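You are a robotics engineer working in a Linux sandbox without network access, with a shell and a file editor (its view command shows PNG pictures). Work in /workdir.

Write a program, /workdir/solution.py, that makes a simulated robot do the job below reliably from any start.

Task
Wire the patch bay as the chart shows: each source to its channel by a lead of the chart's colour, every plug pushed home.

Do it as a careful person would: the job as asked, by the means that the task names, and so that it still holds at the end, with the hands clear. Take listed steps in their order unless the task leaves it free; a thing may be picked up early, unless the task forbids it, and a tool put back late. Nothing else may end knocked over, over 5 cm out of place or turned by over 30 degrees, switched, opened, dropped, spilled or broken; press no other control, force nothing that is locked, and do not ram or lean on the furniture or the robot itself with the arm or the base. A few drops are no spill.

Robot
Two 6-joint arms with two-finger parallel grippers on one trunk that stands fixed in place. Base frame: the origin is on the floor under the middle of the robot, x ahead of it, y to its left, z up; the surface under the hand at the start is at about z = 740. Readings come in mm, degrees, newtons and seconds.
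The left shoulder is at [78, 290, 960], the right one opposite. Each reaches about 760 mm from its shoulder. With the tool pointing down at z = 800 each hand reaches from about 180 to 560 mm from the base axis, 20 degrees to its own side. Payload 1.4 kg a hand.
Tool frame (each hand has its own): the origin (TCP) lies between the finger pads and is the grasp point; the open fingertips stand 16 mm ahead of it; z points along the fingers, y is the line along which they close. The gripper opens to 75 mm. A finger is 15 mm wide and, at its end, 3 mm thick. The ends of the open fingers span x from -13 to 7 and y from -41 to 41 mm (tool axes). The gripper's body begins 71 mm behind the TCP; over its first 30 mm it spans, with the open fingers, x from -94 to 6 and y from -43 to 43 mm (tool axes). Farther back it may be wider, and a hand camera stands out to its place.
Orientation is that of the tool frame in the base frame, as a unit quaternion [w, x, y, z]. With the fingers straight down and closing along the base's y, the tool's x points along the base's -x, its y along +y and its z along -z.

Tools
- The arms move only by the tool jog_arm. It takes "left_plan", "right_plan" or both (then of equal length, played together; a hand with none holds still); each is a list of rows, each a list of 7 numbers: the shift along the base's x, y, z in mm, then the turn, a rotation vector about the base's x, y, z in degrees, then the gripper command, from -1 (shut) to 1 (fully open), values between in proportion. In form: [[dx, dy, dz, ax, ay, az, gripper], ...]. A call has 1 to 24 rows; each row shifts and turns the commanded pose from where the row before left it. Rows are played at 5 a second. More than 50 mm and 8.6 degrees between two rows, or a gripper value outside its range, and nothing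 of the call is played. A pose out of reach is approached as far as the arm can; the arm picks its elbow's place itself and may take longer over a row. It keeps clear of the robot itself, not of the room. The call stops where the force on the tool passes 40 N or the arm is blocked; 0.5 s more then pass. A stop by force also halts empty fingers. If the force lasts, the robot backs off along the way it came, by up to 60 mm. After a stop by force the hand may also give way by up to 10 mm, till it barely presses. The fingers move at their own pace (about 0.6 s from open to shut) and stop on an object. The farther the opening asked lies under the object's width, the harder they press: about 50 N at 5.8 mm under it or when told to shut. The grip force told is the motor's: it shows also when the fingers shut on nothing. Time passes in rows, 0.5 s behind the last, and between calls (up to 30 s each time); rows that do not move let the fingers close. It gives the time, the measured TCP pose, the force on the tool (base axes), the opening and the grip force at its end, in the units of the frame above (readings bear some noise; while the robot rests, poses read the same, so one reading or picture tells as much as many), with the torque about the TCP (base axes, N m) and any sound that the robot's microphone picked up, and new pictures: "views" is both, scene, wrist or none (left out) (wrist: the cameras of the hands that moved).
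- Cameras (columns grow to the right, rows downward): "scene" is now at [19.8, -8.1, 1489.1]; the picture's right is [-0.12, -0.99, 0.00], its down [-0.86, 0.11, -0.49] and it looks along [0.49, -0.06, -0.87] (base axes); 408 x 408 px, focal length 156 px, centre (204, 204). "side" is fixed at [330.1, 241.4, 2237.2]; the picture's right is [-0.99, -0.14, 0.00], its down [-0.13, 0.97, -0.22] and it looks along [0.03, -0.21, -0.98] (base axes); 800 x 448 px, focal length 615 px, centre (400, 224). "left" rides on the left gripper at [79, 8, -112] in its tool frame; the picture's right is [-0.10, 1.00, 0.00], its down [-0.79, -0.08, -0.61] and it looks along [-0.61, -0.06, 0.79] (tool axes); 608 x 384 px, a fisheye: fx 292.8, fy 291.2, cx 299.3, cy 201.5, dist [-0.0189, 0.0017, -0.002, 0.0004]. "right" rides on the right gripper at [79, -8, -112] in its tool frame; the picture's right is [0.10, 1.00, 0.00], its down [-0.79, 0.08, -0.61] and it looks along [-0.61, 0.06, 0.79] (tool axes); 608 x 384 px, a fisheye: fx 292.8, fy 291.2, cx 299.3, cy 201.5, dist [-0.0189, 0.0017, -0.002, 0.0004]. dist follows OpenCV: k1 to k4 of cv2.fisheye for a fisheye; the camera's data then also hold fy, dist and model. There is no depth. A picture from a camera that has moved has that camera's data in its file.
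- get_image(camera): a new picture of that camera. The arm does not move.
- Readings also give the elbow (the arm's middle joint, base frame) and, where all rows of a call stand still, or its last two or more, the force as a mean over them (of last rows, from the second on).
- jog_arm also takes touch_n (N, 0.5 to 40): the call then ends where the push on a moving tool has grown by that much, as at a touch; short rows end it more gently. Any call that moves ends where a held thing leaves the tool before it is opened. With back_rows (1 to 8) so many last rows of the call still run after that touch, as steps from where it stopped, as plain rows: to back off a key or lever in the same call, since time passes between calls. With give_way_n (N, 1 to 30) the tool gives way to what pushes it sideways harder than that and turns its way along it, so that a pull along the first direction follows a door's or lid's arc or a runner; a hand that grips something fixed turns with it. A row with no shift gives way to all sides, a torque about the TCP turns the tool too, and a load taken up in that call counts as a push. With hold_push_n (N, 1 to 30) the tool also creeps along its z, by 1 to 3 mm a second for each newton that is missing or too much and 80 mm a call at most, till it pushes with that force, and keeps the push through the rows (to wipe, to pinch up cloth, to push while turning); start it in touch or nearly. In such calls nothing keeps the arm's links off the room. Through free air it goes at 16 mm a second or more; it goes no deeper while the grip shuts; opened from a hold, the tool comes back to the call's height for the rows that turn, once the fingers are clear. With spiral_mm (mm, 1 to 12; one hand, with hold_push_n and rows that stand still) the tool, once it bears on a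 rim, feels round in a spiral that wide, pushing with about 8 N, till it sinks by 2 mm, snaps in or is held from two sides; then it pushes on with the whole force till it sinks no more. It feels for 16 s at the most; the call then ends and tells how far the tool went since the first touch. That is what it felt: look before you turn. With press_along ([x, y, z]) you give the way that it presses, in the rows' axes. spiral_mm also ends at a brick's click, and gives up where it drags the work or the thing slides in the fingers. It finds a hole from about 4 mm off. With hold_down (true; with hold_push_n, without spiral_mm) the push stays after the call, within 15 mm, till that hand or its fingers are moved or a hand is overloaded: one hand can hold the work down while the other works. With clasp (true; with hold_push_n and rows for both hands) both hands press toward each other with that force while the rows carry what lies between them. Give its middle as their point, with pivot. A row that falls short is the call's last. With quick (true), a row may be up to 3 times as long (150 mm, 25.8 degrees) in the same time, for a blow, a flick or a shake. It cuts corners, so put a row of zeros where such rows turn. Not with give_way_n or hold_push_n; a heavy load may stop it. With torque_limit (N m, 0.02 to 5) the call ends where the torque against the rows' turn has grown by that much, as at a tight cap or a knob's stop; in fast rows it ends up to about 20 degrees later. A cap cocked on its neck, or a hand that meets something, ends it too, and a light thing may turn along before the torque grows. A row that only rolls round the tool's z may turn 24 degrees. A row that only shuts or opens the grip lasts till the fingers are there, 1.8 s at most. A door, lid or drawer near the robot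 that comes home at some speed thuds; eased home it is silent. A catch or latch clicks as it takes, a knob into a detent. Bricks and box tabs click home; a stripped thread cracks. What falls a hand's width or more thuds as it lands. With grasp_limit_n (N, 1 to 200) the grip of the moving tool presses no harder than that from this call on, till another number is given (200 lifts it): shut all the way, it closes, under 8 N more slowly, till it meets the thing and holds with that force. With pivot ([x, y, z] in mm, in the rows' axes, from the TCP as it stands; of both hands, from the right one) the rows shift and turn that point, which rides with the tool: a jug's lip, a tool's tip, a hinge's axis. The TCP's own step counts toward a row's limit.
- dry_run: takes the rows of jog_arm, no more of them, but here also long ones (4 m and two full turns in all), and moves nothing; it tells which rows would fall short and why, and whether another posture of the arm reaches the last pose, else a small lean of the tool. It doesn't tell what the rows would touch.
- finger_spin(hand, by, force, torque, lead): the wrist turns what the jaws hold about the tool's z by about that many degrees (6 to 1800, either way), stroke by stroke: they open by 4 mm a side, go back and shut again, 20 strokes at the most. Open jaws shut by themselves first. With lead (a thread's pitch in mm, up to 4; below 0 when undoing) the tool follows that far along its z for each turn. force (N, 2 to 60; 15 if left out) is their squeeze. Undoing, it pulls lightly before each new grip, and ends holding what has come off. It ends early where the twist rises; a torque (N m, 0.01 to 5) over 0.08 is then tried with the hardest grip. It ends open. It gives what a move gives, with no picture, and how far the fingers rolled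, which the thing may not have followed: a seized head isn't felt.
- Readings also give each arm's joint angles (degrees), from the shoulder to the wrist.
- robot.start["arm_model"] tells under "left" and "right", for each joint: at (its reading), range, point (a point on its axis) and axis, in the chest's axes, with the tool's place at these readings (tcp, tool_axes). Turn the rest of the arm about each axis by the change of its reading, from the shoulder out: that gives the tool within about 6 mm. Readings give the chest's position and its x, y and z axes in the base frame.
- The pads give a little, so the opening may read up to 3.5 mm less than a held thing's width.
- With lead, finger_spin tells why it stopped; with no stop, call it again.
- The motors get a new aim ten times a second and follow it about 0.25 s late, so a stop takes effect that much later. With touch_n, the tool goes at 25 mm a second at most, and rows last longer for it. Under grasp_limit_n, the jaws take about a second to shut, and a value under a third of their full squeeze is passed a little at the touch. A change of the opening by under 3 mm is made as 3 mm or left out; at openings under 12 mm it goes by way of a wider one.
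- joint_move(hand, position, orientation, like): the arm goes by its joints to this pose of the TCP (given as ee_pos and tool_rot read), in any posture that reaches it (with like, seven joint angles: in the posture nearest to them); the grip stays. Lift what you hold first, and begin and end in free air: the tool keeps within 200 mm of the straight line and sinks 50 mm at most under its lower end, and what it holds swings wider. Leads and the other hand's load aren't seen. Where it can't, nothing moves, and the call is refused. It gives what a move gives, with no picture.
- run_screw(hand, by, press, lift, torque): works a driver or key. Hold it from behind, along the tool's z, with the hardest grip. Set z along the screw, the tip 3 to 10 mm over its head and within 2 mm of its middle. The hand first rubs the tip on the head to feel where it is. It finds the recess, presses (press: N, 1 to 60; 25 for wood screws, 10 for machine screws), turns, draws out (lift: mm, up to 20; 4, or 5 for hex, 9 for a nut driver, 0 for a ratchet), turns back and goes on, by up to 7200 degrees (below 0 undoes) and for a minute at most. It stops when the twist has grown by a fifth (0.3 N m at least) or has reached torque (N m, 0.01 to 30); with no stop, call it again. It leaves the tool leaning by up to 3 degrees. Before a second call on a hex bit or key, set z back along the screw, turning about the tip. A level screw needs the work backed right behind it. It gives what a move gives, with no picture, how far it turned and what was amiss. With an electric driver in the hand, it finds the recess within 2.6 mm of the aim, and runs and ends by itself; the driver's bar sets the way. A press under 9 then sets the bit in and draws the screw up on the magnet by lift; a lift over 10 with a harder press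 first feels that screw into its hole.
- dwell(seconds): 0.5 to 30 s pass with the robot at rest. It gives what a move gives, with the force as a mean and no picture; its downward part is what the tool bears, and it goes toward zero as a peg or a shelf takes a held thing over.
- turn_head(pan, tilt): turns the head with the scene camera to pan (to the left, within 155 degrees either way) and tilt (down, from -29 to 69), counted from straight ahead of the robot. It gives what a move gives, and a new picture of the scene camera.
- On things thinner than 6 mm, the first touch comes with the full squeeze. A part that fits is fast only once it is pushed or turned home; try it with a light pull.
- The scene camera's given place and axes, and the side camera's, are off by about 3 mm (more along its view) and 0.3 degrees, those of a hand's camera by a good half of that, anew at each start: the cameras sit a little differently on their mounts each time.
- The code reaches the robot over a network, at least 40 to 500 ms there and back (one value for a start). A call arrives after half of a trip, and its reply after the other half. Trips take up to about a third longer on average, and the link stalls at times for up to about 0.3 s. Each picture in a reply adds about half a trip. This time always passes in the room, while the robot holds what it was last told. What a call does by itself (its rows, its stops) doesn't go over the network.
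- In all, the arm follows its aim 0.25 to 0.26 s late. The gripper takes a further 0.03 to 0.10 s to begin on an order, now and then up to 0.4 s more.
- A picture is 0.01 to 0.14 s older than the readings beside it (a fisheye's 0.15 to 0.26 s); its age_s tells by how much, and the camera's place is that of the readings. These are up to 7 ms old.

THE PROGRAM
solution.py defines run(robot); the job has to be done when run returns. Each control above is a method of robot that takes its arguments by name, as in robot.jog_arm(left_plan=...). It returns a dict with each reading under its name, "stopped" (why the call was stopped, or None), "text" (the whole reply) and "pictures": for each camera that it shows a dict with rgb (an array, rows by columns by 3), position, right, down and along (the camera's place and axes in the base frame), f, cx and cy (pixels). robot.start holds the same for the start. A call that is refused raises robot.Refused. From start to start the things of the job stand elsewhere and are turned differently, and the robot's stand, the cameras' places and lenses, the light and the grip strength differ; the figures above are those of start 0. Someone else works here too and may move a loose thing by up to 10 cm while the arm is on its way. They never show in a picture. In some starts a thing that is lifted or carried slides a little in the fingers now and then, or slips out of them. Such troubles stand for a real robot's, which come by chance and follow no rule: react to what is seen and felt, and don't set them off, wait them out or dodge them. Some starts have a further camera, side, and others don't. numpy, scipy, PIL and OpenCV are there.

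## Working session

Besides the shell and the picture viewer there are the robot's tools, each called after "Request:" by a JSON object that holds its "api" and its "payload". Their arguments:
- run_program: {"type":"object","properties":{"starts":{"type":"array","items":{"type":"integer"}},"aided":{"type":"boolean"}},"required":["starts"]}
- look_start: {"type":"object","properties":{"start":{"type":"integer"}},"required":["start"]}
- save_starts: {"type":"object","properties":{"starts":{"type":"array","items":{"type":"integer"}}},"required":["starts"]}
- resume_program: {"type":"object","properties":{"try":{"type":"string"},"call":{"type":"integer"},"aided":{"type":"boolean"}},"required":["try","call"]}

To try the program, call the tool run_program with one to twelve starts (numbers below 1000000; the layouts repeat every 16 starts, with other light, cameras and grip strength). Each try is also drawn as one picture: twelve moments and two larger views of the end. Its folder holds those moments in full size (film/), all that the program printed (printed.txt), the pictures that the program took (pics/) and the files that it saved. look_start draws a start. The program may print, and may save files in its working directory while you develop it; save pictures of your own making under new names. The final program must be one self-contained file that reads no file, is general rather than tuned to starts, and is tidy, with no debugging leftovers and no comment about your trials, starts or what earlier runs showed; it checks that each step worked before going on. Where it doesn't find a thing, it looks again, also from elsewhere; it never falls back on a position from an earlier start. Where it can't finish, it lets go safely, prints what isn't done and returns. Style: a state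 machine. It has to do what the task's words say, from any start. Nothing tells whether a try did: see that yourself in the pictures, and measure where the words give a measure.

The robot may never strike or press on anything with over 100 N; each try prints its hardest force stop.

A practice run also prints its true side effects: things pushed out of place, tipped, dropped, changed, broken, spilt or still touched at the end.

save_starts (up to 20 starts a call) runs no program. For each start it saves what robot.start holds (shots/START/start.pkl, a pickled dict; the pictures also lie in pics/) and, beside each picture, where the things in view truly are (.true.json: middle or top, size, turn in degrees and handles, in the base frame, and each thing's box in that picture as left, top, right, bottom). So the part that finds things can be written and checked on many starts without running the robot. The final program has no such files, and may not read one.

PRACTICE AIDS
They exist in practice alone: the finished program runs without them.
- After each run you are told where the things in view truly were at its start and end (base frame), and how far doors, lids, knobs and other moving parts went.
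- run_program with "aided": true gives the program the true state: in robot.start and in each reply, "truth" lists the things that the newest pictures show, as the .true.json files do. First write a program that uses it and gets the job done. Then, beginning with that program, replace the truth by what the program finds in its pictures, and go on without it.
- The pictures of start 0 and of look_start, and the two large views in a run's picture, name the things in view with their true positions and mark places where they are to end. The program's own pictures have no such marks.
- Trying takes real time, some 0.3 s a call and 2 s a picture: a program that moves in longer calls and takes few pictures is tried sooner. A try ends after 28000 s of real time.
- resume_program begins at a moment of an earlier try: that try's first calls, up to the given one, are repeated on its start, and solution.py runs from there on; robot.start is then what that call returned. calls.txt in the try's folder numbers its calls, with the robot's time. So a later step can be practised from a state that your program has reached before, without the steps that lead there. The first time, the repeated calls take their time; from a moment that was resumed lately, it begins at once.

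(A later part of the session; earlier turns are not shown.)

```bash
cd /workdir && cat src/b_arm.py src/g_grip.py
```

```text
# ---------------------------------------------------------------------------
# Arms
# ---------------------------------------------------------------------------

class Setback(Exception):
    """A step did not work; the job looks again and plans anew."""


class Snag(Setback):
    """A hand has caught a cord that holds it back."""


class Chain:
    """An arm's kinematics, from the model that the robot gives."""

    USED = [0, 1, 3, 4, 5, 6]       # of the seven angles in a reading, one never moves

    def __init__(self, start, hand):
        model = start["arm_model"][hand]
        chest = Frame(start["chest position"], np.array(start["chest axes"], float).T)
        self.zero = np.array(model["at"], float)[self.USED]
        self.low, self.high = np.array(model["range"], float)[self.USED].T
        self.points = chest(model["point"])[self.USED]
        self.hinges = unit(np.array(model["axis"], float)[self.USED] @ chest.axes.T)
        u, _, v = np.linalg.svd(chest.axes @ np.array(model["tool_axes"], float).T)
        self.tool = Frame(chest(model["tcp"]), u @ v)

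    def links(self, joints):
        """The tool's pose, and each joint's point and axis."""
        rotation, shift = np.eye(3), np.zeros(3)
        points, hinges = np.empty((6, 3)), np.empty((6, 3))
        for i in range(6):
            points[i], hinges[i] = rotation @ self.points[i] + shift, rotation @ self.hinges[i]
            step = turn(hinges[i] * (joints[i] - self.zero[i]))
            rotation, shift = step @ rotation, step @ (shift - points[i]) + points[i]
        return Frame(shift, rotation) @ self.tool, points, hinges

    def pose(self, joints):
        return self.links(joints)[0]

    def jacobian(self, joints, point=None):
        """Shift of a point on the tool (mm) and turn of the tool (degrees) per degree of each joint."""
        tool, points, hinges = self.links(joints)
        lever = (tool.origin if point is None else point) - points
        return np.vstack([np.radians(np.cross(hinges, lever).T), hinges.T])

    def solve(self, pose):
        """Joint angles, elbow up, for a tool pose; None if it is too far. Limits are not checked.

        The first joint swings the arm's plane, the next three bend in it, and the last two meet
        in the wrist, so the angles follow in closed form.
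        """
        def swing(hinge, a, b):
            return np.degrees(np.arctan2(hinge @ np.cross(a, b), a @ b - (a @ hinge) * (b @ hinge)))

        p, h, change = self.points, self.hinges, pose @ self.tool.inverse
        wrist = p[5] + h[5] * ((p[4] - p[5]) @ h[5])
        goal = change(wrist)
        first = swing(h[0], wrist - p[0], goal - p[0])
        back = turn(-first * h[0])
        rotation, goal = back @ change.axes, back @ (goal - p[0]) + p[0]
        last = rotation @ h[5]
        if abs(last @ h[1]) > 0.9995:
            return None
        sideways = unit(np.cross(last, h[1])) * np.sign(np.cross(h[5], h[1]) @ h[4])
        pitch = swing(h[1], h[4], sideways)
        level = turn(pitch * h[1])
        fifth = swing(h[4], h[5], level.T @ last)
        sixth = swing(h[5], h[4], (level @ turn(fifth * h[4])).T @ rotation @ h[4])
        upper, fore, reach = (v - h[1] * (v @ h[1]) for v in (
            p[2] - p[1], p[3] - p[2], goal - level @ (wrist - p[3]) - p[1]))
        cosine = (reach @ reach - upper @ upper - fore @ fore) / (2 * np.linalg.norm(upper) * np.linalg.norm(fore))
        if abs(cosine) > 1:
            return None
        bend = swing(h[1], upper, fore)
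        third = np.sign(bend) * np.degrees(np.arccos(cosine)) - bend
        second = swing(h[1], upper + turn(third * h[1]) @ fore, reach)
        senses = np.sign(h[1:4] @ h[1])
        return wrap(self.zero + [first, *(senses * [second, third, pitch - second - third]), fifth, sixth])

    def polish(self, joints, pose):
        """Joint angles that meet a pose exactly, from angles that nearly do."""
        for _ in range(2):
            tool = self.pose(joints)
            error = np.concatenate([pose.origin - tool.origin, turn_vector(pose.axes @ tool.axes.T)])
            joints = joints + np.linalg.lstsq(self.jacobian(joints), error, rcond=1e-4)[0]
        return joints


def gap(a, b):
    """Distance (mm) and angle (degrees) between two poses."""
    return np.linalg.norm(b.origin - a.origin), np.linalg.norm(turn_vector(b.axes @ a.axes.T))


class Arm:
    """One soft arm, steered in joint angles so that friction, backlash and give can be made up for."""

    STIFFNESS = np.array([80.0, 80.0, 80.0, 10.0, 10.0, 10.0])      # N m per radian
    FRICTION = np.array([0.48, 1.1, 0.88, 0.8, 0.64, 0.54])         # degrees that a moving joint lags
    BACKLASH = np.array([0.15, 0.1, 0.05, 0.55, 0.6, 1.4])          # degrees that a link trails its motor
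    MARGINS = np.array([[4.0, 4.0, 30.0, 4.0, 6.0, 4.0],            # degrees kept from the joints' lower limits
                        [4.0, 4.0, 10.0, 4.0, 6.0, 4.0]])           # and from their upper ones
    LAST_ROOM = -2.5                                                # how far corrections may eat into them
    CORD_REACH = 220.0                                              # a caught cord is taut before a hand has gone so far
    MOST_LAG = (176.0, 34.0)                                        # a little more counts as a blocked arm
    GIRTHS = np.repeat([68.0, 68.0, 52.0, 40.0, 52.0], 6)           # room that the robot keeps round the skeleton

    def __init__(self, robot, hand):
        self.robot, self.hand, self.side = robot, hand, 1 if hand == "left" else -1
        self.fellow = None          # the other arm
        self.chain = Chain(robot.start, hand)
        self.offsets = np.zeros(6)
        self.lags = np.array([-self.FRICTION, self.FRICTION])
        self.aim = self.reading = self.chain.polish(self.chain.zero, self.read_pose(robot.start))
        self.sense = np.zeros(6)
        self.force = 0.0
        self.trail = []             # the aims since the fingers were down among the cords, while one may hang on them
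        self.opening = self.width = robot.start[hand + "_grip_width"]
        self.mount = None
        self.view = None
        self.gripped = None         # where a plug was meant to sit in the fingers, in the tool's frame
        self.held = None            # where it was last seen to sit

    # -- where the arm is

    def read_pose(self, reply):
        w, x, y, z = reply[self.hand + "_tool_rot"]
        return Frame(reply[self.hand + "_ee_pos"], Rotation.from_quat([x, y, z, w]).as_matrix())

    @property
    def joints(self):
        """The best guess of the true joint angles."""
        return self.reading + self.offsets - self.BACKLASH * np.tanh((self.aim - self.reading) / 0.3)

    @property
    def pose(self):
        return self.chain.pose(self.joints)

    def room(self, pose):
        """Degrees that all joints have to spare in a pose; below zero if it lies beyond the arm.

        Each 2 mm between the hand's camera and the robot's own stand count as a degree.
        """
        joints = self.chain.solve(pose)
        if joints is None:
            return -90.0
        joints, (x, _, z) = joints - self.offsets, pose(CAMERA)
        spare = np.array([joints - self.chain.low, self.chain.high - joints]) - self.MARGINS
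        return float(min(spare.min(), (x - np.interp(z, (880, 910), (202, 158))) / 2))

    def solve(self, pose, spare=0.0):
        """True joint angles for a pose, or None if it lies beyond the arm."""
        return self.chain.polish(self.chain.solve(pose), pose) if self.room(pose) > spare else None

    def nearest(self, pose):
        """True joint angles that come as close to a pose as the arm can."""
        def miss(joints):
            tool = self.chain.pose(joints)
            return np.concatenate([tool.origin - pose.origin, 2 * turn_vector(tool.axes @ pose.axes.T)])

        low, high = [self.chain.low, self.chain.high] + self.offsets + [[1], [-1]] * (self.MARGINS + self.LAST_ROOM)
        return least_squares(miss, self.joints, bounds=(np.minimum(low, self.joints - 0.1), np.maximum(high, self.joints + 0.1))).x

    @property
    def strained(self):
        """Whether something pulls on the hand; the soft wrist tells of a sideways pull sooner than the force does."""
        return self.force > 12.5 or self.force > 6 and abs(self.aim - self.reading)[4] > 5.5

    def radial(self, point):
        """The yaw in which the arm reaches a point without turning its wrist."""
        return yaw_of(point - self.chain.points[0])

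    def skeleton(self, joints):
        """Points along the forearm, the hand and the camera's bracket."""
        pose, (_, _, elbow, pitch, _, wrist), _ = self.chain.links(joints)
        palm = pose([-30, 0, -60])
        ends = ((elbow, pitch), (pitch, wrist), (wrist, palm), (palm, pose.origin), (wrist, pose(CAMERA)))
        return np.vstack([np.linspace(a, b, 6) for a, b in ends])

    def distance(self, joints, others):
        """How much room is left between this arm and its fellow."""
        return (cdist(self.skeleton(joints), self.fellow.skeleton(others)) - np.add.outer(self.GIRTHS, self.GIRTHS)).min()

    def give(self, joints, force, point=None):
        """Degrees by which the motors must aim past the joints to bear with a pure force on a point of the tool."""
        return np.degrees(np.degrees(self.chain.jacobian(joints, point)[:3]).T @ force / 1000 / self.STIFFNESS)

    def way(self, direction):
        """Degrees of each joint per mm of straight travel."""
        return np.linalg.solve(self.chain.jacobian(self.joints), np.concatenate([unit(direction), np.zeros(3)]))

    # -- talking to the robot

    def take(self, reply):
        """Note what a reply tells of this arm. After a stop, both arms aim at where they are."""
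        read = self.read_pose(reply)
        self.reading = self.chain.polish(np.array(reply[self.hand + "_joint angles"], float)[Chain.USED], read)
        self.width = reply[self.hand + "_grip_width"]
        self.force = np.linalg.norm(reply[self.hand + "_wrist_force"])
        if reply["stopped"]:
            self.aim = self.reading
        picture = reply["pictures"].get(self.hand)
        if picture is not None:
            if self.mount is None:
                u, _, v = np.linalg.svd(np.array([picture[k] for k in ("right", "down", "along")], float).T)
                self.mount = read.inverse @ Frame(picture["position"], u @ v)
            self.view = View(picture, self.pose @ self.mount)
            self.view.mask_hand(self.mount, self.width)

    def send(self, aims, look):
        """Play one call, with a row for each aim."""
        aims = [self.aim] + aims
        poses, grip = [self.chain.pose(aim) for aim in aims], float(np.clip(self.opening / 37.5 - 1, -1, 1))
        rows = [[*np.round([*(b.origin - a.origin), *turn_vector(b.axes @ a.axes.T)], 6).tolist(), grip]
                for a, b in zip(poses, poses[1:])]
        reply = self.robot.jog_arm(**{self.hand + "_plan": rows}, **({"views": "wrist"} if look else {}))
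        self.aim = aims[-1]
        short = re.search(r"out of reach.*\(row (\d+): ([^;]*); short by ([\d.]+) mm", reply["text"])
        if short:
            row = int(short[1])
            missing = min(float(short[3]) / (gap(poses[row - 1], poses[row])[0] + 1e-6), 1)
            self.aim = aims[row] + missing * (aims[row - 1] - aims[row])
        self.take(reply)
        self.fellow.take(reply)
        if reply["stopped"] or short:
            raise Setback(f"the {self.hand} arm: {reply['stopped'] or short[2]}")

    def play(self, aims, rest=1, look=False, opening=None):
        """Send the motors through these aims, one a row, and wait `rest` rows."""
        if opening is not None:
            self.opening = opening
        rows = [self.aim]
        for aim in aims:
            distance, angle = gap(self.chain.pose(rows[-1]), self.chain.pose(aim))
            rows += list(np.linspace(rows[-1], aim, int(max(distance / 44, angle / 7.5)) + 2)[1:])
        rows = rows[1:] + rows[-1:] * (rest + look)
        calls = -(-len(rows) // 24)
        for call in range(calls):
            self.send(rows[call * len(rows) // calls:(call + 1) * len(rows) // calls], look and call == calls - 1)

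    def trim(self, lag, spread):
        """In free air the motors lag by about so much; take anything more as an error in the reckoned aim.

        A nearly straight arm tells too little for that; gives whether the aim was checked.
        """
        bent = self.reading[2] > self.chain.low[2] + 55
        if bent:
            self.aim = self.reading + np.clip(self.aim - self.reading, lag - spread * self.FRICTION, lag + spread * self.FRICTION)
        return bent

    def grip(self, opening, look=False):
        self.play([], rest=4, look=look, opening=opening)

    # -- moving

    def paced(self, path, speed):
        """Joint angles along a path, one set a row, easing in and out."""
        poses = [self.chain.pose(joints) for joints in path]
        costs = [max(distance / speed, angle / min(7.0, speed / 4), np.abs(b - a).max() / 9)
                 for (distance, angle), a, b in zip(map(gap, poses, poses[1:]), path, path[1:])]
        marks = np.concatenate([[0], np.cumsum(costs)])
        count = int(np.ceil(marks[-1])) + 2
        paces = np.minimum(np.minimum(np.arange(1, count + 1) / 2, (np.arange(count, 0, -1) / 3) ** 1.5), 1)
        stations = np.cumsum(paces) / paces.sum() * marks[-1]
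        return np.array([np.interp(stations, marks, column) for column in np.transpose(path)]).T

    def aims_for(self, targets):
        """Motor aims that bring the links to these true angles against friction and backlash."""
        aims, here = [], self.joints
        for target in targets:
            moving = np.abs(target - here) > 0.04
            self.sense = np.where(moving, np.sign(target - here), self.sense)
            here = np.where(moving, target, here)
            lag = np.where(self.sense > 0, self.lags[1], self.lags[0]) * np.abs(self.sense)
            aims.append(target - self.offsets + self.sense * self.BACKLASH + lag)
        return aims

    def line(self, start, end):
        """Joint angles along a straight line, leaving out what is beyond reach on the way."""
        first, last = angles_of(start.axes), angles_of(end.axes)
        count = int(max(np.linalg.norm(end.origin - start.origin) / 25, np.abs(last - first).max() / 8)) + 1
        poses = [Frame(start.origin + share * (end.origin - start.origin), attitude(*(first + share * (last - first))))
                 for share in np.linspace(0, 1, count + 1)[1:]]
        return [self.solve(pose, self.LAST_ROOM) for pose in poses if self.room(pose) > self.LAST_ROOM]

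    def feel_way(self, aims, **options):
        """Play aims; if the hand is then held back, take it back along its trail."""
        self.play(aims, **options)
        self.trail += aims
        if self.strained:
            self.play([])
        if self.strained:
            trail, self.trail = self.trail, self.trail[:1]
            self.play(trail[::-1])
            raise Snag(f"the {self.hand} hand has caught a cord")
        if gap(self.chain.pose(self.trail[0]), self.chain.pose(self.aim))[0] > self.CORD_REACH:
            self.trail = []

    def follow(self, *poses, speed=40.0, **options):
        """Go in straight lines through poses, as far as they are within reach; in short steps while a cord may catch."""
        path = [self.joints] * 2
        for start, end in zip((self.pose,) + poses, poses):
            path += self.line(start, end)
        if self.room(poses[-1]) <= self.LAST_ROOM:
            path.append(self.nearest(poses[-1]))
        aims = self.aims_for(self.paced(path, speed))
        while self.trail:
            places = np.array([self.chain.pose(aim).origin for aim in [self.aim] + aims])
            count = max(np.sum(np.cumsum(np.linalg.norm(np.diff(places, axis=0), axis=1)) < 62), 1)
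            if count >= len(aims) - 1:
                return self.feel_way(aims, **options)
            self.feel_way(aims[:count], rest=0)
            aims = aims[count:]
        self.play(aims, **options)

    def move(self, *poses, **options):
        """Follow poses to the last one, which has to be within reach."""
        if self.room(poses[-1]) < self.LAST_ROOM:
            raise Setback(f"the {self.hand} arm can't reach {np.round(poses[-1].origin)}")
        self.follow(*poses, **options)

    def settle(self, pose, direction, run=8.0, **options):
        """Come to a pose exactly, by a run-up in which every joint already turns as it will next."""
        target, self.trail = self.solve(pose, self.LAST_ROOM), []
        if target is None:
            raise Setback(f"the {self.hand} arm can't reach {np.round(pose.origin)}")
        way = np.linalg.solve(self.chain.jacobian(target), np.concatenate([unit(direction), np.zeros(3)]))
        sense = np.where(way < 0, -1.0, 1.0)
        back = target - run * way - sense * (0.1 + 0.3 * self.FRICTION + 0.3 * self.BACKLASH)
        there = list(self.paced([self.joints, back], 25.0)[1:])
        ahead = [back + share * (target - back) for share in (0.0, 0.35, 0.65, 0.85, 0.95, 1.0)]
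        self.play(self.aims_for(there + ahead), **options)
        if self.trim(sense * self.FRICTION, 1.0):
            self.lags[(sense > 0).astype(int), np.arange(6)] = self.aim - self.reading

    def bounded(self, give):
        """As much of a give as the robot allows."""
        here = self.chain.pose(self.reading)
        for share in 0.985 ** np.arange(90):
            aim = self.reading + share * give
            if (np.all(np.array(gap(here, self.chain.pose(aim))) < self.MOST_LAG)
                    and np.all((aim > self.chain.low + 2) & (aim < self.chain.high - 2))):
                break
        return share * give

    def press(self, force, point, advance=0.0, wiggle=0.0, rows=4, **options):
        """Bear with a pure force on a point of the tool, expecting it to yield by `advance` mm.

        With a wiggle, the tool then circles about that point by so many degrees, which frees a canted pin.
        """
        way = self.way(force)
        give = self.bounded(self.give(self.joints, force, point) + advance * way + np.where(way > 0, self.lags[1], self.lags[0]))
        aims = list(np.linspace(self.aim, self.reading + give, rows + 1)[1:])
        if wiggle:
            across = unit(np.cross(UP, force))
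            turns = np.hstack([np.zeros((2, 3)), wiggle * np.array([across, np.cross(unit(force), across)])])
            swings = np.linalg.solve(self.chain.jacobian(self.joints, point), turns.T)
            aims += [self.reading + self.bounded(give + size * swings @ heading(45 * row)[:2])
                     for row, size in enumerate([0.5] + [1] * 8 + [0.5, 0])]
        self.play(aims, **options)

    def relax(self, **options):
        """Stop bearing on anything."""
        for rows in (5, 1):
            self.play(np.linspace(self.aim, self.reading, rows + 1)[1:], **(options if rows == 1 else {"rest": 0}))


# ---------------------------------------------------------------------------
# Grips, and the room that a hand needs
# ---------------------------------------------------------------------------

PLUGGING_TILT = 42.0                # the hand leans back over the cord, so that it can push
FINGER_ENDS = np.array([(x, y, 16.0) for x in (-13, 7) for y in (-10, 10)])
HAND = np.array(
    [(x, side * half, z) for side in (-1, 0, 1) for z, half, front, back in (
        (16, 17, -13, 7), (-15, 26, -42, 7), (-48, 38, -73, 7), (-71, 45, -94, 6), (-110, 52, -94, 6), (-200, 52, -94, 0))
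     for x in np.linspace(front, back, 4)]
    + [(x, y, z) for x in (40, 75, 103) for y in (-32, 0, 32) for z in (-135, -95)], float)


class Grip:
    """How the hand stands to a plug that lies on the table; with a swing, the plug turns as the fingers shut."""

    def __init__(self, tilt, roll, swing):
        self.tilt, self.roll, self.swing = tilt, roll, swing
        self.askew = abs(wrap(2 * swing) / 2)
        self.opening = 14 + 14 / np.cos(np.radians(self.askew)) + 20 * np.tan(np.radians(self.askew))
        self.cost = (roll / 11) ** 2 + (self.askew / 26) ** 2
        axes = attitude(swing, tilt, roll)
        depth = ((FINGER_ENDS @ axes.T)[:, 2].min() + PLUG_RADIUS) / np.cos(np.radians(roll))
        ahead = np.array([9, 3, 7]) @ np.cos(np.radians([90 - tilt, tilt, swing]))
        self.tool = Frame(-turn([0, 0, swing]) @ turn([roll, 0, 0]) @ [ahead, 0, depth], axes)

    def on(self, plug):
        return Frame(plug.centre, turn([0, 0, plug.yaw])) @ self.tool

    def held(self, colour):
        """Where the plug will sit in the tool's frame."""
        return Plug(colour, np.zeros(3), heading(self.swing + 180 * (abs(self.swing) > 90))).moved(self.tool.inverse)


SWINGS = range(-50, 51, 10)
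PLUGGING_GRIPS = sorted((Grip(PLUGGING_TILT, roll, swing) for roll in range(-14, 15, 7) for swing in SWINGS),
                        key=lambda grip: grip.cost)
PLAIN_GRIPS = sorted((Grip(tilt, roll, wrap(swing + flip)) for tilt in (20, 5, 35, 48) for flip in (0, 180)
                      for roll in range(-28, 29, 7) for swing in SWINGS), key=lambda grip: grip.cost)
USUAL_HOLD = PLUGGING_GRIPS[0].held("red")


def pose_for(held, goal, roll=0.0):
    """The tool pose that brings a held plug to a goal, with the hand leaning right by a roll about the plug."""
    def axes(axis, side):
        side = unit(side - axis * (side @ axis))
        return np.column_stack([axis, side, np.cross(axis, side)])

    rotation = max((axes(goal.axis, sense * np.cross(UP, goal.axis)) @ axes(held.axis, np.array([0.0, 1, 0])).T
                    for sense in (1, -1)), key=lambda rotation: -rotation[2, 2])
    rotation = turn(roll * goal.axis) @ rotation
    return Frame(goal.centre - rotation @ held.centre, rotation)


def bite(held):
    """How far the fingers' ends reach past a held plug's axis."""
    return ((FINGER_ENDS - held.centre) @ unit(UP - held.axis * held.axis[2])).max()


def hanging_tip(held, axes):
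    """Where, from the TCP, the tip of a held lead's other plug hangs."""
    radius, leaving = 55.0, -axes @ held.axis
    rise = np.arcsin(leaving[2])
    drop = CORD_LENGTH + radius * (np.cos(rise) - np.pi / 2 - rise) + BOOT_LENGTH + 2 * PLUG_HALF + PIN_LENGTH
    return axes @ held.boot + radius * (1 + leaving[2]) * unit(leaving * [1, 1, 0]) - drop * UP


def cord_between(first, second):
    """Points along a cord that joins two plugs in one bow."""
    t = np.linspace(0, 1, 28)[:, None]
    for handle in range(210, 0, -10):
        inner = [(plug.boot - handle * plug.axis) * [1, 1, 0] + TABLE_Z * UP for plug in (first, second)]
        curve = (1 - t) ** 3 * first.boot + 3 * t * (1 - t) * ((1 - t) * inner[0] + t * inner[1]) + t ** 3 * second.boot
        if np.linalg.norm(np.diff(curve, axis=0), axis=1).sum() < CORD_LENGTH:
            break
    return curve


def box_clearance(points, boxes):
    """How far points keep from boxes (pairs of corners); below zero inside."""
    beyond = np.maximum(boxes[:, 0] - points[..., None, :], points[..., None, :] - boxes[:, 1])
    return np.where(beyond.max(-1) > 0, np.linalg.norm(np.maximum(beyond, 0), axis=-1), beyond.max(-1)).min(-1)


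def finger_clearance(plug, grip, points):
    """How far points on the table keep from the place where the open fingers come down."""
    local = (points - plug.centre) @ turn([0, 0, plug.yaw + grip.swing])
    half = grip.opening / 2 + 4
    return box_clearance(local, np.array([[[-18, -half, -50], [12, half, 50]]])).min(initial=99.0)
```

```bash
cd /workdir && cat src/h_cell.py src/c_plug.py && sed -n 1,75p src/a_base.py
```

```text
# ---------------------------------------------------------------------------
# The work place: both arms, and what they have seen of it
# ---------------------------------------------------------------------------

class Cell:
    """Moves the arms about without hitting anything and keeps track of the bay."""

    SAFE_Z = TABLE_Z + 165.0
    # Camera places in the bay's frame, where along the front each looks, and the hand's roll.
    BAY_VIEWS = {
        "right": (((-200, -130, 165), -110, 0), ((-230, -270, 220), -40, 12), ((-250, 40, 300), -70, -12),
                  ((-200, 90, 165), 100, 0)),
        "left": (((-230, 320, 220), 80, -12), ((-230, 370, 180), 60, 8), ((-250, 210, 300), 130, 12),
                 ((-200, 150, 165), 110, 0))}

    def __init__(self, robot):
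        self.left, self.right = Arm(robot, "left"), Arm(robot, "right")
        self.left.fellow, self.right.fellow = self.arms = (self.right, self.left)
        self.panel = Panel()
        self.bay = Frame([480.0, -100.0, TABLE_Z], np.eye(3))
        self.aside = set()
        self.leads = []             # what lies on the table
        self.filled = {}            # the colour of the plug in each jack that has one

    def obstacles(self, jacks=()):
        """Boxes, in the bay's frame, round the bay, the chart, the plugs in their jacks and those to come."""
        boxes = [((0, -BAY_LENGTH / 2, -20), (BAY_DEPTH, BAY_LENGTH / 2, BAY_HEIGHT)),
                 ((125, -218, -20), (380, 240, 170)), ((180, -218, -20), (380, 240, 345))]
        return np.array(boxes + [((-62, y - 8, -20), (0, y + 8, z + 8)) for _, y, z in JACKS[[*self.filled, *jacks]]], float)

    def hand_clearance(self, pose, jacks=()):
        """How far a hand in a pose keeps from the obstacles."""
        return box_clearance((self.bay.inverse @ pose)(HAND), self.obstacles(jacks)).min()

    def travel(self, arm, pose, height=SAFE_Z, alone=True, **options):
        """Go to a pose over the top of things, and round the front of the chart."""
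        if alone:
            self.step_aside(arm.fellow)
        self.aside.discard(arm.hand)

        def exit_from(end):
            x, y, z = end.origin
            limit = self.bay([-40, 0, 0])[0]
            return [Frame([stop, y, max(z, height)], end.axes) for stop in ([x, limit] if x > limit else [x])]

        near = np.linalg.norm((pose.origin - arm.pose.origin)[:2]) < 60
        stops = exit_from(arm.pose)[:1] + exit_from(pose)[:1] if near else exit_from(arm.pose) + exit_from(pose)[::-1]
        arm.move(*stops, pose, **options)
        arm.trim(0.0, 3.5)

    @staticmethod
    def rest_pose(arm):
        return Frame([300, arm.side * 480, 1010], attitude(arm.side * 15, 15))

    def step_aside(self, arm):
        if arm.hand not in self.aside:
            self.travel(arm, self.rest_pose(arm), alone=False, rest=0)
            self.aside.add(arm.hand)

    @staticmethod
    def gaze(camera, target, roll=0.0):
        """A tool pose that puts the camera at a place and shows the target just clear of the fingertips."""
        ray = np.asarray(target, float) - camera
        axes = attitude(yaw_of(ray), np.degrees(np.arctan2(np.hypot(*ray[:2]), -ray[2])) - 17.0, roll)
        return Frame(camera - axes @ CAMERA, axes)

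    def look_from(self, arm, pose):
        """A picture from a pose, with the fingers shut; None if the pose is out of reach."""
        if arm.solve(pose) is None:
            return None
        self.travel(arm, pose, look=True, opening=1.0)
        return arm.view

    def find_bay(self):
        """Look for the bay's front from several places until both its ends show."""
        for arm, y, z in ((self.right, -130, 980), (self.right, -250, 1020), (self.left, 60, 1000), (self.right, -60, 900)):
            view = self.look_from(arm, self.gaze(np.array([215.0, y, z]), [480, y, TABLE_Z + 40]))
            if view is None:
                continue
            guesses = self.panel.search(view, Frame([480, y, TABLE_Z], np.eye(3)), range(-120, 121, 15),
                                        range(-20, 21, 5), (-5, -2.5, 0, 2.5, 5), (42, 240))
            bay, agreeing = self.panel.best_fit(view, guesses[:6])
            columns = np.round([patch[1] / JACK_PITCH - 0.5 for patch in self.panel.patches])[agreeing]
            if len(agreeing) >= 12 and columns.min() <= 0 and columns.max() >= COLUMNS - 1:
                self.bay = upright(bay)
                return
        raise Setback("the patch bay wasn't found")

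    def calibrate(self):
        """Look at the bay from many poses, to learn its front and the arms' true joint angles."""
        sightings, views = [], []
        for arm in self.arms:
            for camera, along, roll in self.BAY_VIEWS[arm.hand]:
                view = self.look_from(arm, self.gaze(self.bay(camera), self.bay([0, along, 50]), roll))
                if view is None:
                    continue
                guesses = self.panel.search(view, self.bay, range(-30, 31, 15), (-6, -3, 0, 3, 6), (-4, -2, 0, 2, 4), (42, 60))
                bay, agreeing = self.panel.best_fit(view, guesses[:4])
                if len(agreeing) >= 8:
                    sightings.append((arm, arm.joints - arm.offsets, arm.pose.inverse @ bay))
                    views.append((view, bay))
        if min(sum(sighting[0] is arm for sighting in sightings) for arm in self.arms) < 2:
            raise Setback("the bay's front showed in too few pictures")
        self.bay, misses = calibrate(self.arms, sightings, self.bay)
        if np.median(misses) > 8 or np.sum(misses > 20) > 1:
            raise Setback("the pictures of the bay disagree")
        self.panel.learn([pair for pair, miss in zip(views, misses) if miss < 20])
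        return misses

    def chart_views(self):
        for arm, camera in ((self.right, (-170, -20, 400)), (self.right, (-130, -110, 370)), (self.left, (-150, 190, 400))):
            view = self.look_from(arm, self.gaze(self.bay(camera), self.bay([200, 0, 260])))
            if view is not None:
                yield view

    def survey(self, point, arm=None, yaw=0.0, height=310.0):
        """Look at the table round a point, as steeply from above as an arm allows, and note what lies there."""
        arms = sorted(self.arms, key=lambda other: (other is not arm, -other.side * point[1]))
        for tilts, arm, share in itertools.product(((-10, -5, 0, 5), (10, 15, 20, 25, 30)), arms, (0.0, 0.5, 1.0)):
            for tilt in tilts:
                facing = yaw + share * (arm.radial(point) - yaw)
                camera = point * [1, 1, 0] + (TABLE_Z + height) * UP - height * np.tan(np.radians(tilt + 16)) * heading(facing)
                axes = attitude(facing, tilt)
                pose = Frame(camera - axes @ CAMERA, axes)
                if self.hand_clearance(pose) > 30 and self.look_from(arm, pose) is not None:
                    self.note(arm.view)
                    return

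    def note(self, view):
        """Bring the list of leads up to date with a picture."""
        def missing(plug):
            around = plug.centre + 35 * np.array([heading(yaw) for yaw in range(0, 360, 45)])
            return table_shows(view, self.bay, around, 48.0).all() and not any(lead.has(plug) for lead in seen)

        seen = [lead for lead in find_leads(view, self.bay) if lead.slant < 52]
        self.leads = [lead for lead in self.leads if lead.jack is not None or not any(map(missing, lead.plugs))]
        for lead in seen:
            same = [old for old in self.leads if old not in seen and old.matches(lead)]
            if not any(old.jack is not None or len(old.plugs) > len(lead.plugs) or old.slant + 12 < lead.slant > 40
                       for old in same):
                self.leads = [old for old in self.leads if old not in same] + [lead]

    def half_plugged(self, jack, plug):
        """The lead that runs from a jack to a plug on the table."""
        return Lead(plug.colour, [plug], cord_between(plug, jack_plug(self.bay, jack, plug.colour)), jack)

    def loop(self, wire):
        """The lead of a finished wire."""
        return Lead(wire.colour, [], cord_between(*(jack_plug(self.bay, jack, wire.colour) for jack in wire.jacks)))


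# ---------------------------------------------------------------------------
# Plugs: outline fit
# ---------------------------------------------------------------------------

def outline(eye, centre, axis, ends, radii, count):
    """Closed outline, as seen from eye, of cones given by arrays of centres and axes.

    Gives the points and, for each, how far round it lies from the side facing the eye.
    """
    offset = eye - centre
    level = np.sum(offset * axis, -1, keepdims=True)
    across = offset - level * axis
    distance = np.maximum(np.linalg.norm(across, axis=-1, keepdims=True), max(radii) + 0.5)
    near = unit(across)
    side = np.cross(axis, near)
    limb = np.arccos(np.mean(radii) / distance)
    arc = np.linspace(1, -1, count + 2)[1:-1]
    run = np.linspace(0, 1, count)
    rear = np.where(level < ends[0], np.pi - arc * (np.pi - limb), arc * limb)
    front = np.where(level > ends[1], np.pi + arc * (np.pi - limb), -arc * limb)
    angle = np.concatenate([rear, -limb + 0 * run, front, limb + 0 * run], -1)
    share = np.concatenate([0 * run, run, 0 * run + 1, run[::-1]])
    station = ends[0] + share * (ends[1] - ends[0])
    radius = radii[0] + share * (radii[1] - radii[0])
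    spokes = np.cos(angle)[..., None] * near[..., None, :] + np.sin(angle)[..., None] * side[..., None, :]
    return centre[..., None, :] + station[:, None] * axis[..., None, :] + radius[:, None] * spokes, angle


def outward(uv):
    """Outward normals of closed pixel outlines."""
    tangent = np.roll(uv, -1, -2) - np.roll(uv, 1, -2)
    normal = unit(np.stack([tangent[..., 1], -tangent[..., 0]], -1))
    sense = np.sum(normal * (uv - uv.mean(-2, keepdims=True)), (-1, -2), keepdims=True)
    return normal * np.sign(sense)


def plug_edges(view, centre, axis, count):
    """Pixels, normals (leading out of the colour) and weights of the outlines of body, black boot and cord's start."""
    eye, half, end = view.camera.origin, PLUG_HALF - 0.5, -PLUG_HALF - BOOT_LENGTH
    behind = np.sum((eye - centre) * axis, -1, keepdims=True) < 0
    body, angle = outline(eye, centre, axis, (-half, half), (PLUG_RADIUS - 0.2,) * 2, count)
    boot, _ = outline(eye, centre, axis, (end, -PLUG_HALF), BOOT_RADII[::-1], count // 2)
    cord, _ = outline(eye, centre, axis, (end - 3, end), (CORD_RADIUS,) * 2, count // 2)
    body, boot, cord = map(view.project, (body, boot, cord))
    weights = [1.0 * (np.cos(angle) > -0.7), behind * np.repeat([0.0, 0.6, 0.6, 0.6], count // 2),
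               behind * np.repeat([0.0, 0.7, 2.0, 0.7], count // 2)]
    return (np.concatenate([body, boot, cord], -2), np.concatenate([outward(body), -outward(boot), outward(cord)], -2),
            np.concatenate(weights, -1))


def edge_strength(view, colour, uv, normal, reach):
    """How sharply the plug's colour ends at the pixels of an outline."""
    chroma = view.chroma(colour)
    return np.maximum(sample(chroma, uv - reach * normal) - sample(chroma, uv + reach * normal), 0) / 80


class Plug:
    """A plug's body centre and the direction of its pin."""

    def __init__(self, colour, centre, axis, quality=0.0):
        self.colour, self.centre, self.axis, self.quality = colour, np.array(centre, float), unit(axis), quality

    @property
    def tip(self):
        return self.centre + (PLUG_HALF + PIN_LENGTH) * self.axis

    @property
    def boot(self):
        return self.centre - (PLUG_HALF + BOOT_LENGTH) * self.axis

    @property
    def yaw(self):
        return yaw_of(self.axis)

    def gap(self, other):
        return float(np.linalg.norm(self.centre - other.centre))

    def moved(self, frame):
        return Plug(self.colour, frame(self.centre), frame.axes @ self.axis, self.quality)


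def fit_plug(view, guess, across, spread, search=None):
    """Fit a plug's outline to the picture.

    The five unknowns are shifts along the axis, along `across` and square to both (mm), and
    swings of the axis toward those two (degrees). `spread` is how far each may plausibly be
    from the guess; `search` gives, for each, the values to try first.
    """
    colour = guess.colour
    side = unit(across - np.dot(across, guess.axis) * guess.axis)
    frame = np.array([guess.axis, side, np.cross(guess.axis, side)])
    spread = np.array(spread, float)

    def pose(x):
        return guess.centre + x[..., :3] @ frame, unit(guess.axis + np.radians(x[..., 3:]) @ frame[1:])

    def refine(x):
        count, quality = 14, 0.0
        for reach in (3.0, 2.0, 1.5, 1.5, 1.25):
            uv, normal, weight = plug_edges(view, *pose(x + np.vstack([np.zeros(5), 0.1 * np.eye(5)])), count)
            slope = (np.sum((uv[1:] - uv[0]) * normal[0], -1) / 0.1).T
            offsets = np.arange(-reach, reach + 0.01, 0.25)
            strength = edge_strength(view, colour, uv[0] + offsets[:, None, None] * normal[0], normal[0], 1.0)
            peak = strength.max(0)
            crest = np.maximum(strength - 0.75 * peak, 0) + 1e-9
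            error = offsets @ crest / crest.sum(0)
            hidden = weight[0] * ~view.open_to(colour, uv[0])
            usable = (weight[0] - hidden) * view.shows(uv[0])
            trust = usable * np.minimum(peak / 0.2, 1) / (1 + (error / (0.5 * reach)) ** 2) / 0.5 ** 2
            hessian = slope.T @ (slope * trust[:, None]) + np.diag(spread ** -2)
            x = x + np.linalg.solve(hessian, slope.T @ (trust * error) - x / spread ** 2)
            quality = np.sum(usable * np.minimum(peak / 0.15, 1) * np.exp(-error ** 2) + 0.35 * hidden) / weight[0].sum()
        return quality - 0.005 * np.sum((x / spread) ** 2), quality, x

    starts = np.zeros((1, 5))
    if search is not None:
        trials = np.array(list(itertools.product(*search)), float)
        uv, normal, weight = plug_edges(view, *pose(trials), 6)
        strength = np.sqrt(edge_strength(view, colour, uv, normal, 2.0)) * view.open_to(colour, uv)
        score = np.sum(weight * strength, -1) / weight.sum(-1) - 0.003 * np.sum((trials / spread) ** 2, -1)
        starts = trials[np.argsort(-score)[:3]]
    _, quality, best = max(map(refine, starts), key=lambda result: result[0])
    return Plug(colour, *pose(best), quality)
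import collections
import enum
import functools
import itertools
import re

import cv2
import numpy as np
from scipy.optimize import least_squares, linear_sum_assignment
from scipy.spatial import ConvexHull
from scipy.spatial.distance import cdist
from scipy.spatial.transform import Rotation

# ---------------------------------------------------------------------------
# Sizes of the things, in mm
# ---------------------------------------------------------------------------

TABLE_Z = 740.0
COLUMNS = 9
JACK_PITCH = 44.0
JACK_RING_RADIUS = 8.0
ROW_HEIGHTS = (70.0, 34.0)          # sources above, channels below
BAY_DEPTH, BAY_LENGTH, BAY_HEIGHT = 110.0, 428.0, 99.0
# Bay frame: origin at the foot of the front's middle, x into the bay, z up.
JACKS = np.array([[0.0, (COLUMNS // 2 - column) * JACK_PITCH, height]
                  for height in ROW_HEIGHTS for column in range(COLUMNS)])

PLUG_RADIUS = 7.0
PLUG_HALF = 17.0                    # half the length of the coloured body
PIN_LENGTH = 30.0
BOOT_LENGTH = 12.0
BOOT_RADII = (4.0, 2.8)
CORD_LENGTH = 270.0
CORD_RADIUS = 2.3
COLOURS = ("red", "blue", "yellow")

UP = np.array([0.0, 0.0, 1.0])
NOWHERE = np.zeros((0, 3))                  # no points at all
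CAMERA = np.array([79.0, 0.0, -112.0])      # in the tool's frame


# ---------------------------------------------------------------------------
# Geometry
# ---------------------------------------------------------------------------

def unit(v):
    v = np.asarray(v, float)
    return v / np.maximum(np.linalg.norm(v, axis=-1, keepdims=True), 1e-9)


def turn(vector):
    """Rotation matrix of a rotation vector in degrees."""
    return cv2.Rodrigues(np.radians(np.asarray(vector, float)))[0]


def turn_vector(matrix):
    return np.degrees(Rotation.from_matrix(matrix).as_rotvec())


def heading(yaw):
    return np.array([np.cos(np.radians(yaw)), np.sin(np.radians(yaw)), 0.0])


def yaw_of(v):
    return float(np.degrees(np.arctan2(v[1], v[0])))


def wrap(angle):
    return (angle + 180.0) % 360.0 - 180.0


def attitude(yaw, tilt, roll=0.0):
    """Tool axes: fingers down, swung forward by tilt, leant right by roll, turned by yaw."""
    return turn([0, 0, yaw]) @ turn([roll, 0, 0]) @ turn([0, -tilt, 0]) @ np.diag([-1.0, 1.0, -1.0])
```

```bash
cd /workdir && cat work/dev.py work/mk.py work/ed.py && sed -n 1,110p src/j_plan.py
```

```text
# ===== development harness =====
import pickle,time,sys,types,base64,zlib,traceback,builtins
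np.set_printoptions(precision=1,suppress=True,linewidth=220)
_F=open('out.txt','w'); LOG=[]; CALL=[0]; NOW=[0.0]; _LF=open('log.pkl','wb')
_T0=time.time(); CAP=[4200,30]
def say(*a): _F.write('[%d %.0fs] '%(CALL[0],NOW[0])+' '.join(map(str,a))+'\n'); _F.flush()
_NP=[0]
def print(*a):
    say('PRINT',*a); _NP[0]+=1
    if _NP[0]<6 or str(a[0]).startswith(('Not done','The bay')): builtins.print(CALL[0],str(a[0])[:200])
_m=types.ModuleType('sol'); sys.modules['sol']=_m
def _pack(v):
    d=dict(v.__dict__); d['rgb']=cv2.imencode('.jpg',v.rgb,[cv2.IMWRITE_JPEG_QUALITY,97,cv2.IMWRITE_JPEG_SAMPLING_FACTOR,cv2.IMWRITE_JPEG_SAMPLING_FACTOR_444])[1].tobytes()
    d['layers']={'clear':cv2.imencode('.png',v.layers['clear'].astype(np.uint8))[1].tobytes()}; return d
def _unpack(v,d):
    v.__dict__.update(d); v.rgb=cv2.imdecode(np.frombuffer(d['rgb'],np.uint8),1); v.layers={'clear':cv2.imdecode(np.frombuffer(d['layers']['clear'],np.uint8),0).astype(np.float32)}
View.__getstate__=_pack; View.__setstate__=_unpack
Arm.__getstate__=lambda s:{k:v for k,v in s.__dict__.items() if k!='robot'}
for _k,_v in list(globals().items()):
    if isinstance(_v,type) and (_v.__module__==__name__ or _k in('State','Wire','Hold','Move','Stance')): _v.__module__='sol'; setattr(_m,_k,_v)
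def record(kind,**k): pickle.dump(dict(k,kind=kind,call=CALL[0],t=NOW[0]),_LF); _LF.flush()
_take=Arm.take; _send=Arm.send; SENDER=[None]
def send(s,*a): SENDER[0]=s; return _send(s,*a)
Arm.send=send
def take(s,reply):
    aim=s.aim; _take(s,reply)
    if s is not SENDER[0]: return
    CALL[0]+=1; NOW[0]=reply['t']
    who=[f.name for f in traceback.extract_stack()[:-1] if f.name not in ('play','run','<module>','take','wrapped','send','_run_code','_run_module_as_main')][-4:]
    F=reply.get(s.hand+'_mean force',reply[s.hand+'_wrist_force'])
    extra=[l for l in reply['text'].split('\n') if l.split(':')[0] not in reply or 'sound' in l or 'reach' in l]
    pic=s.hand in reply['pictures']
    say(' ',s.hand[0],'/'.join(who),s.pose.origin,angles_of(s.pose.axes),'lag',aim-s.reading,'F',F,'w',s.width,'PIC'*pic,reply['stopped'] or '',extra or '')
    record('call',hand=s.hand,who=who,aim=aim,reading=s.reading,pose=s.pose,F=F,width=s.width,view=s.view if pic else None,mount=s.mount,truth=reply.get('truth'))
Arm.take=take
def snapshot(obj): record('state',blob=zlib.compress(pickle.dumps(obj)))

def _wrap(cls,name,f):
    old=getattr(cls,name)
    def wrapped(self,*a,**k):
        r=old(self,*a,**k); f(self,r,*a); return r
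    setattr(cls,name,wrapped)
def hs(p):
    q=p.moved(PLUGGING_GRIPS[0].tool); return '%s pitch %.1f yaw %.1f q %.2f'%(q.centre,np.degrees(np.arcsin(q.axis[2])),q.yaw,p.quality)
def ls(l): return l.colour[0]+('' if l.jack is None else '@%d'%l.jack)+'/'.join('(%d,%d,%d)'%(*p.centre[:2],p.yaw) for p in l.plugs)
_wrap(Fitter,'tip_place',lambda s,r,arm,j:say('TIP',j,r,'held',hs(arm.held),'dir',100*(s.seen_bay.axes.T@arm.pose.axes@arm.held.axis)[1:],'bay',s.seen_bay([0,0,50]),'%.1f'%yaw_of(s.seen_bay.axes[:,0])))
_wrap(Fitter,'pick',lambda s,r,arm,p,g,*a:say('PICKED',p.colour,p.centre,round(p.yaw),(g.tilt,g.roll,g.swing),'w',arm.width,hs(arm.held),'bite %.1f'%bite(arm.held)))
_wrap(Fitter,'depth_seen',lambda s,r,v,j,c:say('DEPTH',j,r))
_wrap(Cell,'note',lambda s,r,v:say('LEADS',' '.join(map(ls,s.leads))))

def jn(j): return 'UL'[j//9]+str(j%9+1)
def bp(s,p): return '(%d,%d,%d)'%(*s.bay.inverse(p.centre)[:2],wrap(p.yaw-yaw_of(s.bay.axes[:,0])))
def _state(name):
    old=getattr(Job,name)
    def wrapped(s):
        if name in('plan_state','unplug_state','enter_state','check_state','inspect_state','recover_state','search_state'): snapshot(s)
        if name=='plan_state' and (NOW[0]>CAP[0] or s.setbacks>CAP[1]): say('CAPPED'); return State.FINISH
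        t=time.process_time(); say('STATE',name); r=old(s)
        if name=='plan_state' and r is State.PICK:
            m=s.current; h=m.hold
            say('MOVE',jn(m.stance.jack)+m.stance.arm.hand[0]+'%+d'%m.stance.roll,h.arm.hand,m.lead.colour,'SHIFT'*s.shifting,'from',bp(s,h.plug),'grip',(h.grip.tilt,h.grip.roll,h.grip.swing),'cost %.1f'%h.cost,'land '+bp(s,m.landing) if m.landing else '','cpu %.1f'%(time.process_time()-t))
        if name=='read_chart_state': say('CHART',s.chart,s.bay.origin,yaw_of(s.bay.axes[:,0]))
        return r
    setattr(Job,name,wrapped)
for _n in [n for n in dir(Job) if n.endswith('_state')]: _state(_n)
_wrap(Job,'find_mate_state',lambda s,r:say('MATE',jn(s.lone_jack),r.name,[bp(s,l.plugs[0]) for l in s.leads if l.jack==s.lone_jack]))
_fh=Fitter.fit_held
def _fit_held(arm):
    r=_fh(arm)
    if traceback.extract_stack()[-2].name=='pick': say('BOTTOM',hs(r),'slid %.1f'%((r.centre-arm.gripped.centre)@arm.gripped.axis))
    return r
Fitter.fit_held=staticmethod(_fit_held)
def run(robot):
    try:
        if 'RESUME' in globals():
            job=pickle.loads(zlib.decompress(base64.b64decode(RESUME)))
            for a in job.arms: a.robot=robot
        else: job=Job(robot)
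        job.run(); say('END bay',job.bay.origin,job.seen_bay.origin,'setbacks',job.setbacks,'real',time.time()-_T0,'cpu',time.process_time(),time.ctime(_T0)); snapshot(job)
    except Exception: say('CRASH',traceback.format_exc()[-1500:]); builtins.print('CRASH')
import sys,pickle,glob,base64
s=''.join(open(f).read() for f in sorted(glob.glob('/workdir/src/[a-y]_*.py')))
s+=open('/workdir/work/dev.py').read()
for f in sys.argv[1:]:
    if ':' in f:
        name,call=f.split(':'); g={}; exec(open('/workdir/work/dbg.py').read(),g)
        r=[r for r in g['load'](name) if r['kind']=='state' and r['call']<=int(call)][-1]; print('resume at call',r['call'])
        s+='\nRESUME=%r\nCALL[0]=%d\n'%(base64.b64encode(r['blob']),r['call'])
    else: s+=open(f).read()
open('/workdir/solution.py','w').write(s); print('built',len(s))
def sub(f,a,b,n=1):
    s=open(f).read(); assert s.count(a)>=1,(f,a); open(f,'w').write(s.replace(a,b,n))
def between(f,a,b,new):
    s=open(f).read(); i=s.index(a); j=s.index(b,i) if b else len(s); open(f,'w').write(s[:i]+new+s[j:])
A,B,C,D,E_,F,G,H,I,J,K=['/workdir/src/'+n+'.py' for n in 'a_base b_arm c_plug d_bay e_table f_chart g_grip h_cell i_fitter j_plan k_job'.split()]


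# ---------------------------------------------------------------------------
# Planning
# ---------------------------------------------------------------------------

Hold = collections.namedtuple("Hold", "cost arm plug grip")     # without a grip, the lead has to be shifted first
Move = collections.namedtuple("Move", "cost lead stance hold landing")
NO_HOLD = Hold(np.inf, None, None, None)
NO_MOVE = Move(np.inf, None, None, None, None)


def cheapest(options, default=None):
    return min(options, key=lambda option: option[0], default=default)


def nearness(a, b, reach):
    """From 0, for sets of points that keep `reach` apart as seen from above, to 1 where they touch."""
    return 1 - cdist(a[:, :2], b[:, :2]).min(initial=reach) / reach


def clash(new, old):
    """What it costs to lay one lead where another lies: plugs get buried, lie on cords or can be mixed up."""
    plugs, others = new.plug_points, old.plug_points
    if not old.plugs:
        return 16 * nearness(plugs, old.cord, 70) ** 2      # fingers that reach under a finished wire catch it
    return (12 * nearness(new.points, others, 36) + 8 * nearness(plugs, old.cord, 55) ** 2
            + 3 * nearness(new.cord, old.cord, 25) + 2 * (new.colour == old.colour) * nearness(plugs, others, 90))


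class Planner(Fitter):
    """Chooses the next move.

    One lead is wired at a time: while its first plug goes in, the other is laid on a free part of
    the table, to be picked up next. A plug in a source's jack bars the straight way to the channel
    beneath, which the hand then reaches leaning to a side where the sources are still empty.
    """

    # Rolls of the hand, what they cost, and how many sources on that side they need empty at a channel.
    ROLLS = ((0, 0.0, 0), (22, 0.4, 1), (-22, 0.4, 1), (47, 1.2, 2), (-47, 1.2, 2))
    # Landings of the free plug: its x, its y from the first jack, its yaw, and how far its cord then draws it back.
    LANDINGS = ((-112, 200, 62, 56), (-124, 105, 60, -22))
    SHIFT_COST = 7.0

    def __init__(self, robot):
        super().__init__(robot)
        self.chart = []
        self.dropped = set()        # wires that have been given up
        self.table = None           # the outline of where things have been seen to lie
        self.failed_holds = []
        self.failed_stances = collections.Counter()
        self.known_stances = {}

    def wires_with(self, plugs):
        """The wires that have so many of their plugs in."""
        return [wire for wire in self.chart
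                if sum(jack in self.filled for jack in wire.jacks) == plugs and wire not in self.dropped]

    def wire_of(self, jack):
        return next(wire for wire in self.chart if jack in wire.jacks)

    @property
    def loops(self):
        return [self.loop(wire) for wire in self.wires_with(2)]

    def loose(self, colour):
        """The loose leads of a colour, the surest first."""
        leads = [lead for lead in self.leads if lead.colour == colour and lead.jack is None]
        return sorted((lead for lead in leads if len(lead.plugs) == 2 or lead.plugs[0].quality > 0.7 and len(lead.cord) > 8),
                      key=lambda lead: -sum(plug.quality for plug in lead.plugs))

    def wanted(self, colour):
        return sum(wire.colour == colour for wire in self.wires_with(0))

    def note_table(self):
        corners = self.bay([(x, y, 0) for x in (-150, BAY_DEPTH) for y in (-BAY_LENGTH / 2, BAY_LENGTH / 2)])
        self.table = ConvexHull(np.vstack([corners] + [lead.points for lead in self.leads if len(lead.plugs) == 2])[:, :2])

    def brink(self, lead):
        """What it costs to lay a lead's plugs beyond where the table is known to be."""
        beyond = lead.plug_points[:, :2] @ self.table.equations[:, :2].T + self.table.equations[:, 2]
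        return (max(beyond.max(), 0) / 20) ** 2

    # -- what the arms can do

    def try_stance(self, arm, jack, roll, cost, neighbours):
        """The stance with a roll at a jack, or None if the arm can't take it while the other holds the bay."""
        column, side, empty = jack % COLUMNS, int(np.sign(roll)), set()
        if jack >= COLUMNS:
            empty = {column + side * step for step in range(int(neighbours > 1), neighbours + 1)} & set(range(COLUMNS))
        stance = Stance(cost, arm, jack, roll, frozenset(empty))
        poses = [self.at_jack(USUAL_HOLD, stance, depth, self.bay) for depth in (-22, 30, 12)]
        room = min(map(arm.room, poses + [self.over_jack(USUAL_HOLD, stance)]))
        spare = arm.room(self.at_jack(USUAL_HOLD, stance, 45, self.bay))        # a sagging arm has further to reach
        if min(room, spare) < 1 or not self.hold_pose(arm.fellow, jack, poses[-1]):
            return None
        joints = arm.chain.solve(poses[-1])
        aim = joints + arm.give(joints, 24 * self.bay.axes[:, 0], poses[-1](USUAL_HOLD.tip))
        if np.any((aim < arm.chain.low + 3) | (aim > arm.chain.high - 3)):
            return None
        cost += 2 * max(1 - room / 10, 0) + 3 * max(1 - spare / 18, 0)
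        if neighbours > 1 and jack >= COLUMNS:
            cost += 0.8 * (side * (self.wire_of(column).jacks[1] - jack) > 0)       # the cord from above runs that way
        return stance._replace(cost=cost)

    def stances(self, jack, filled):
        """The stances at a jack that are open while some jacks are filled, best first."""
        key = (jack, self.bay)
        if key not in self.known_stances:
            tried = (self.try_stance(arm, jack, *roll) for arm in self.arms for roll in self.ROLLS)
```

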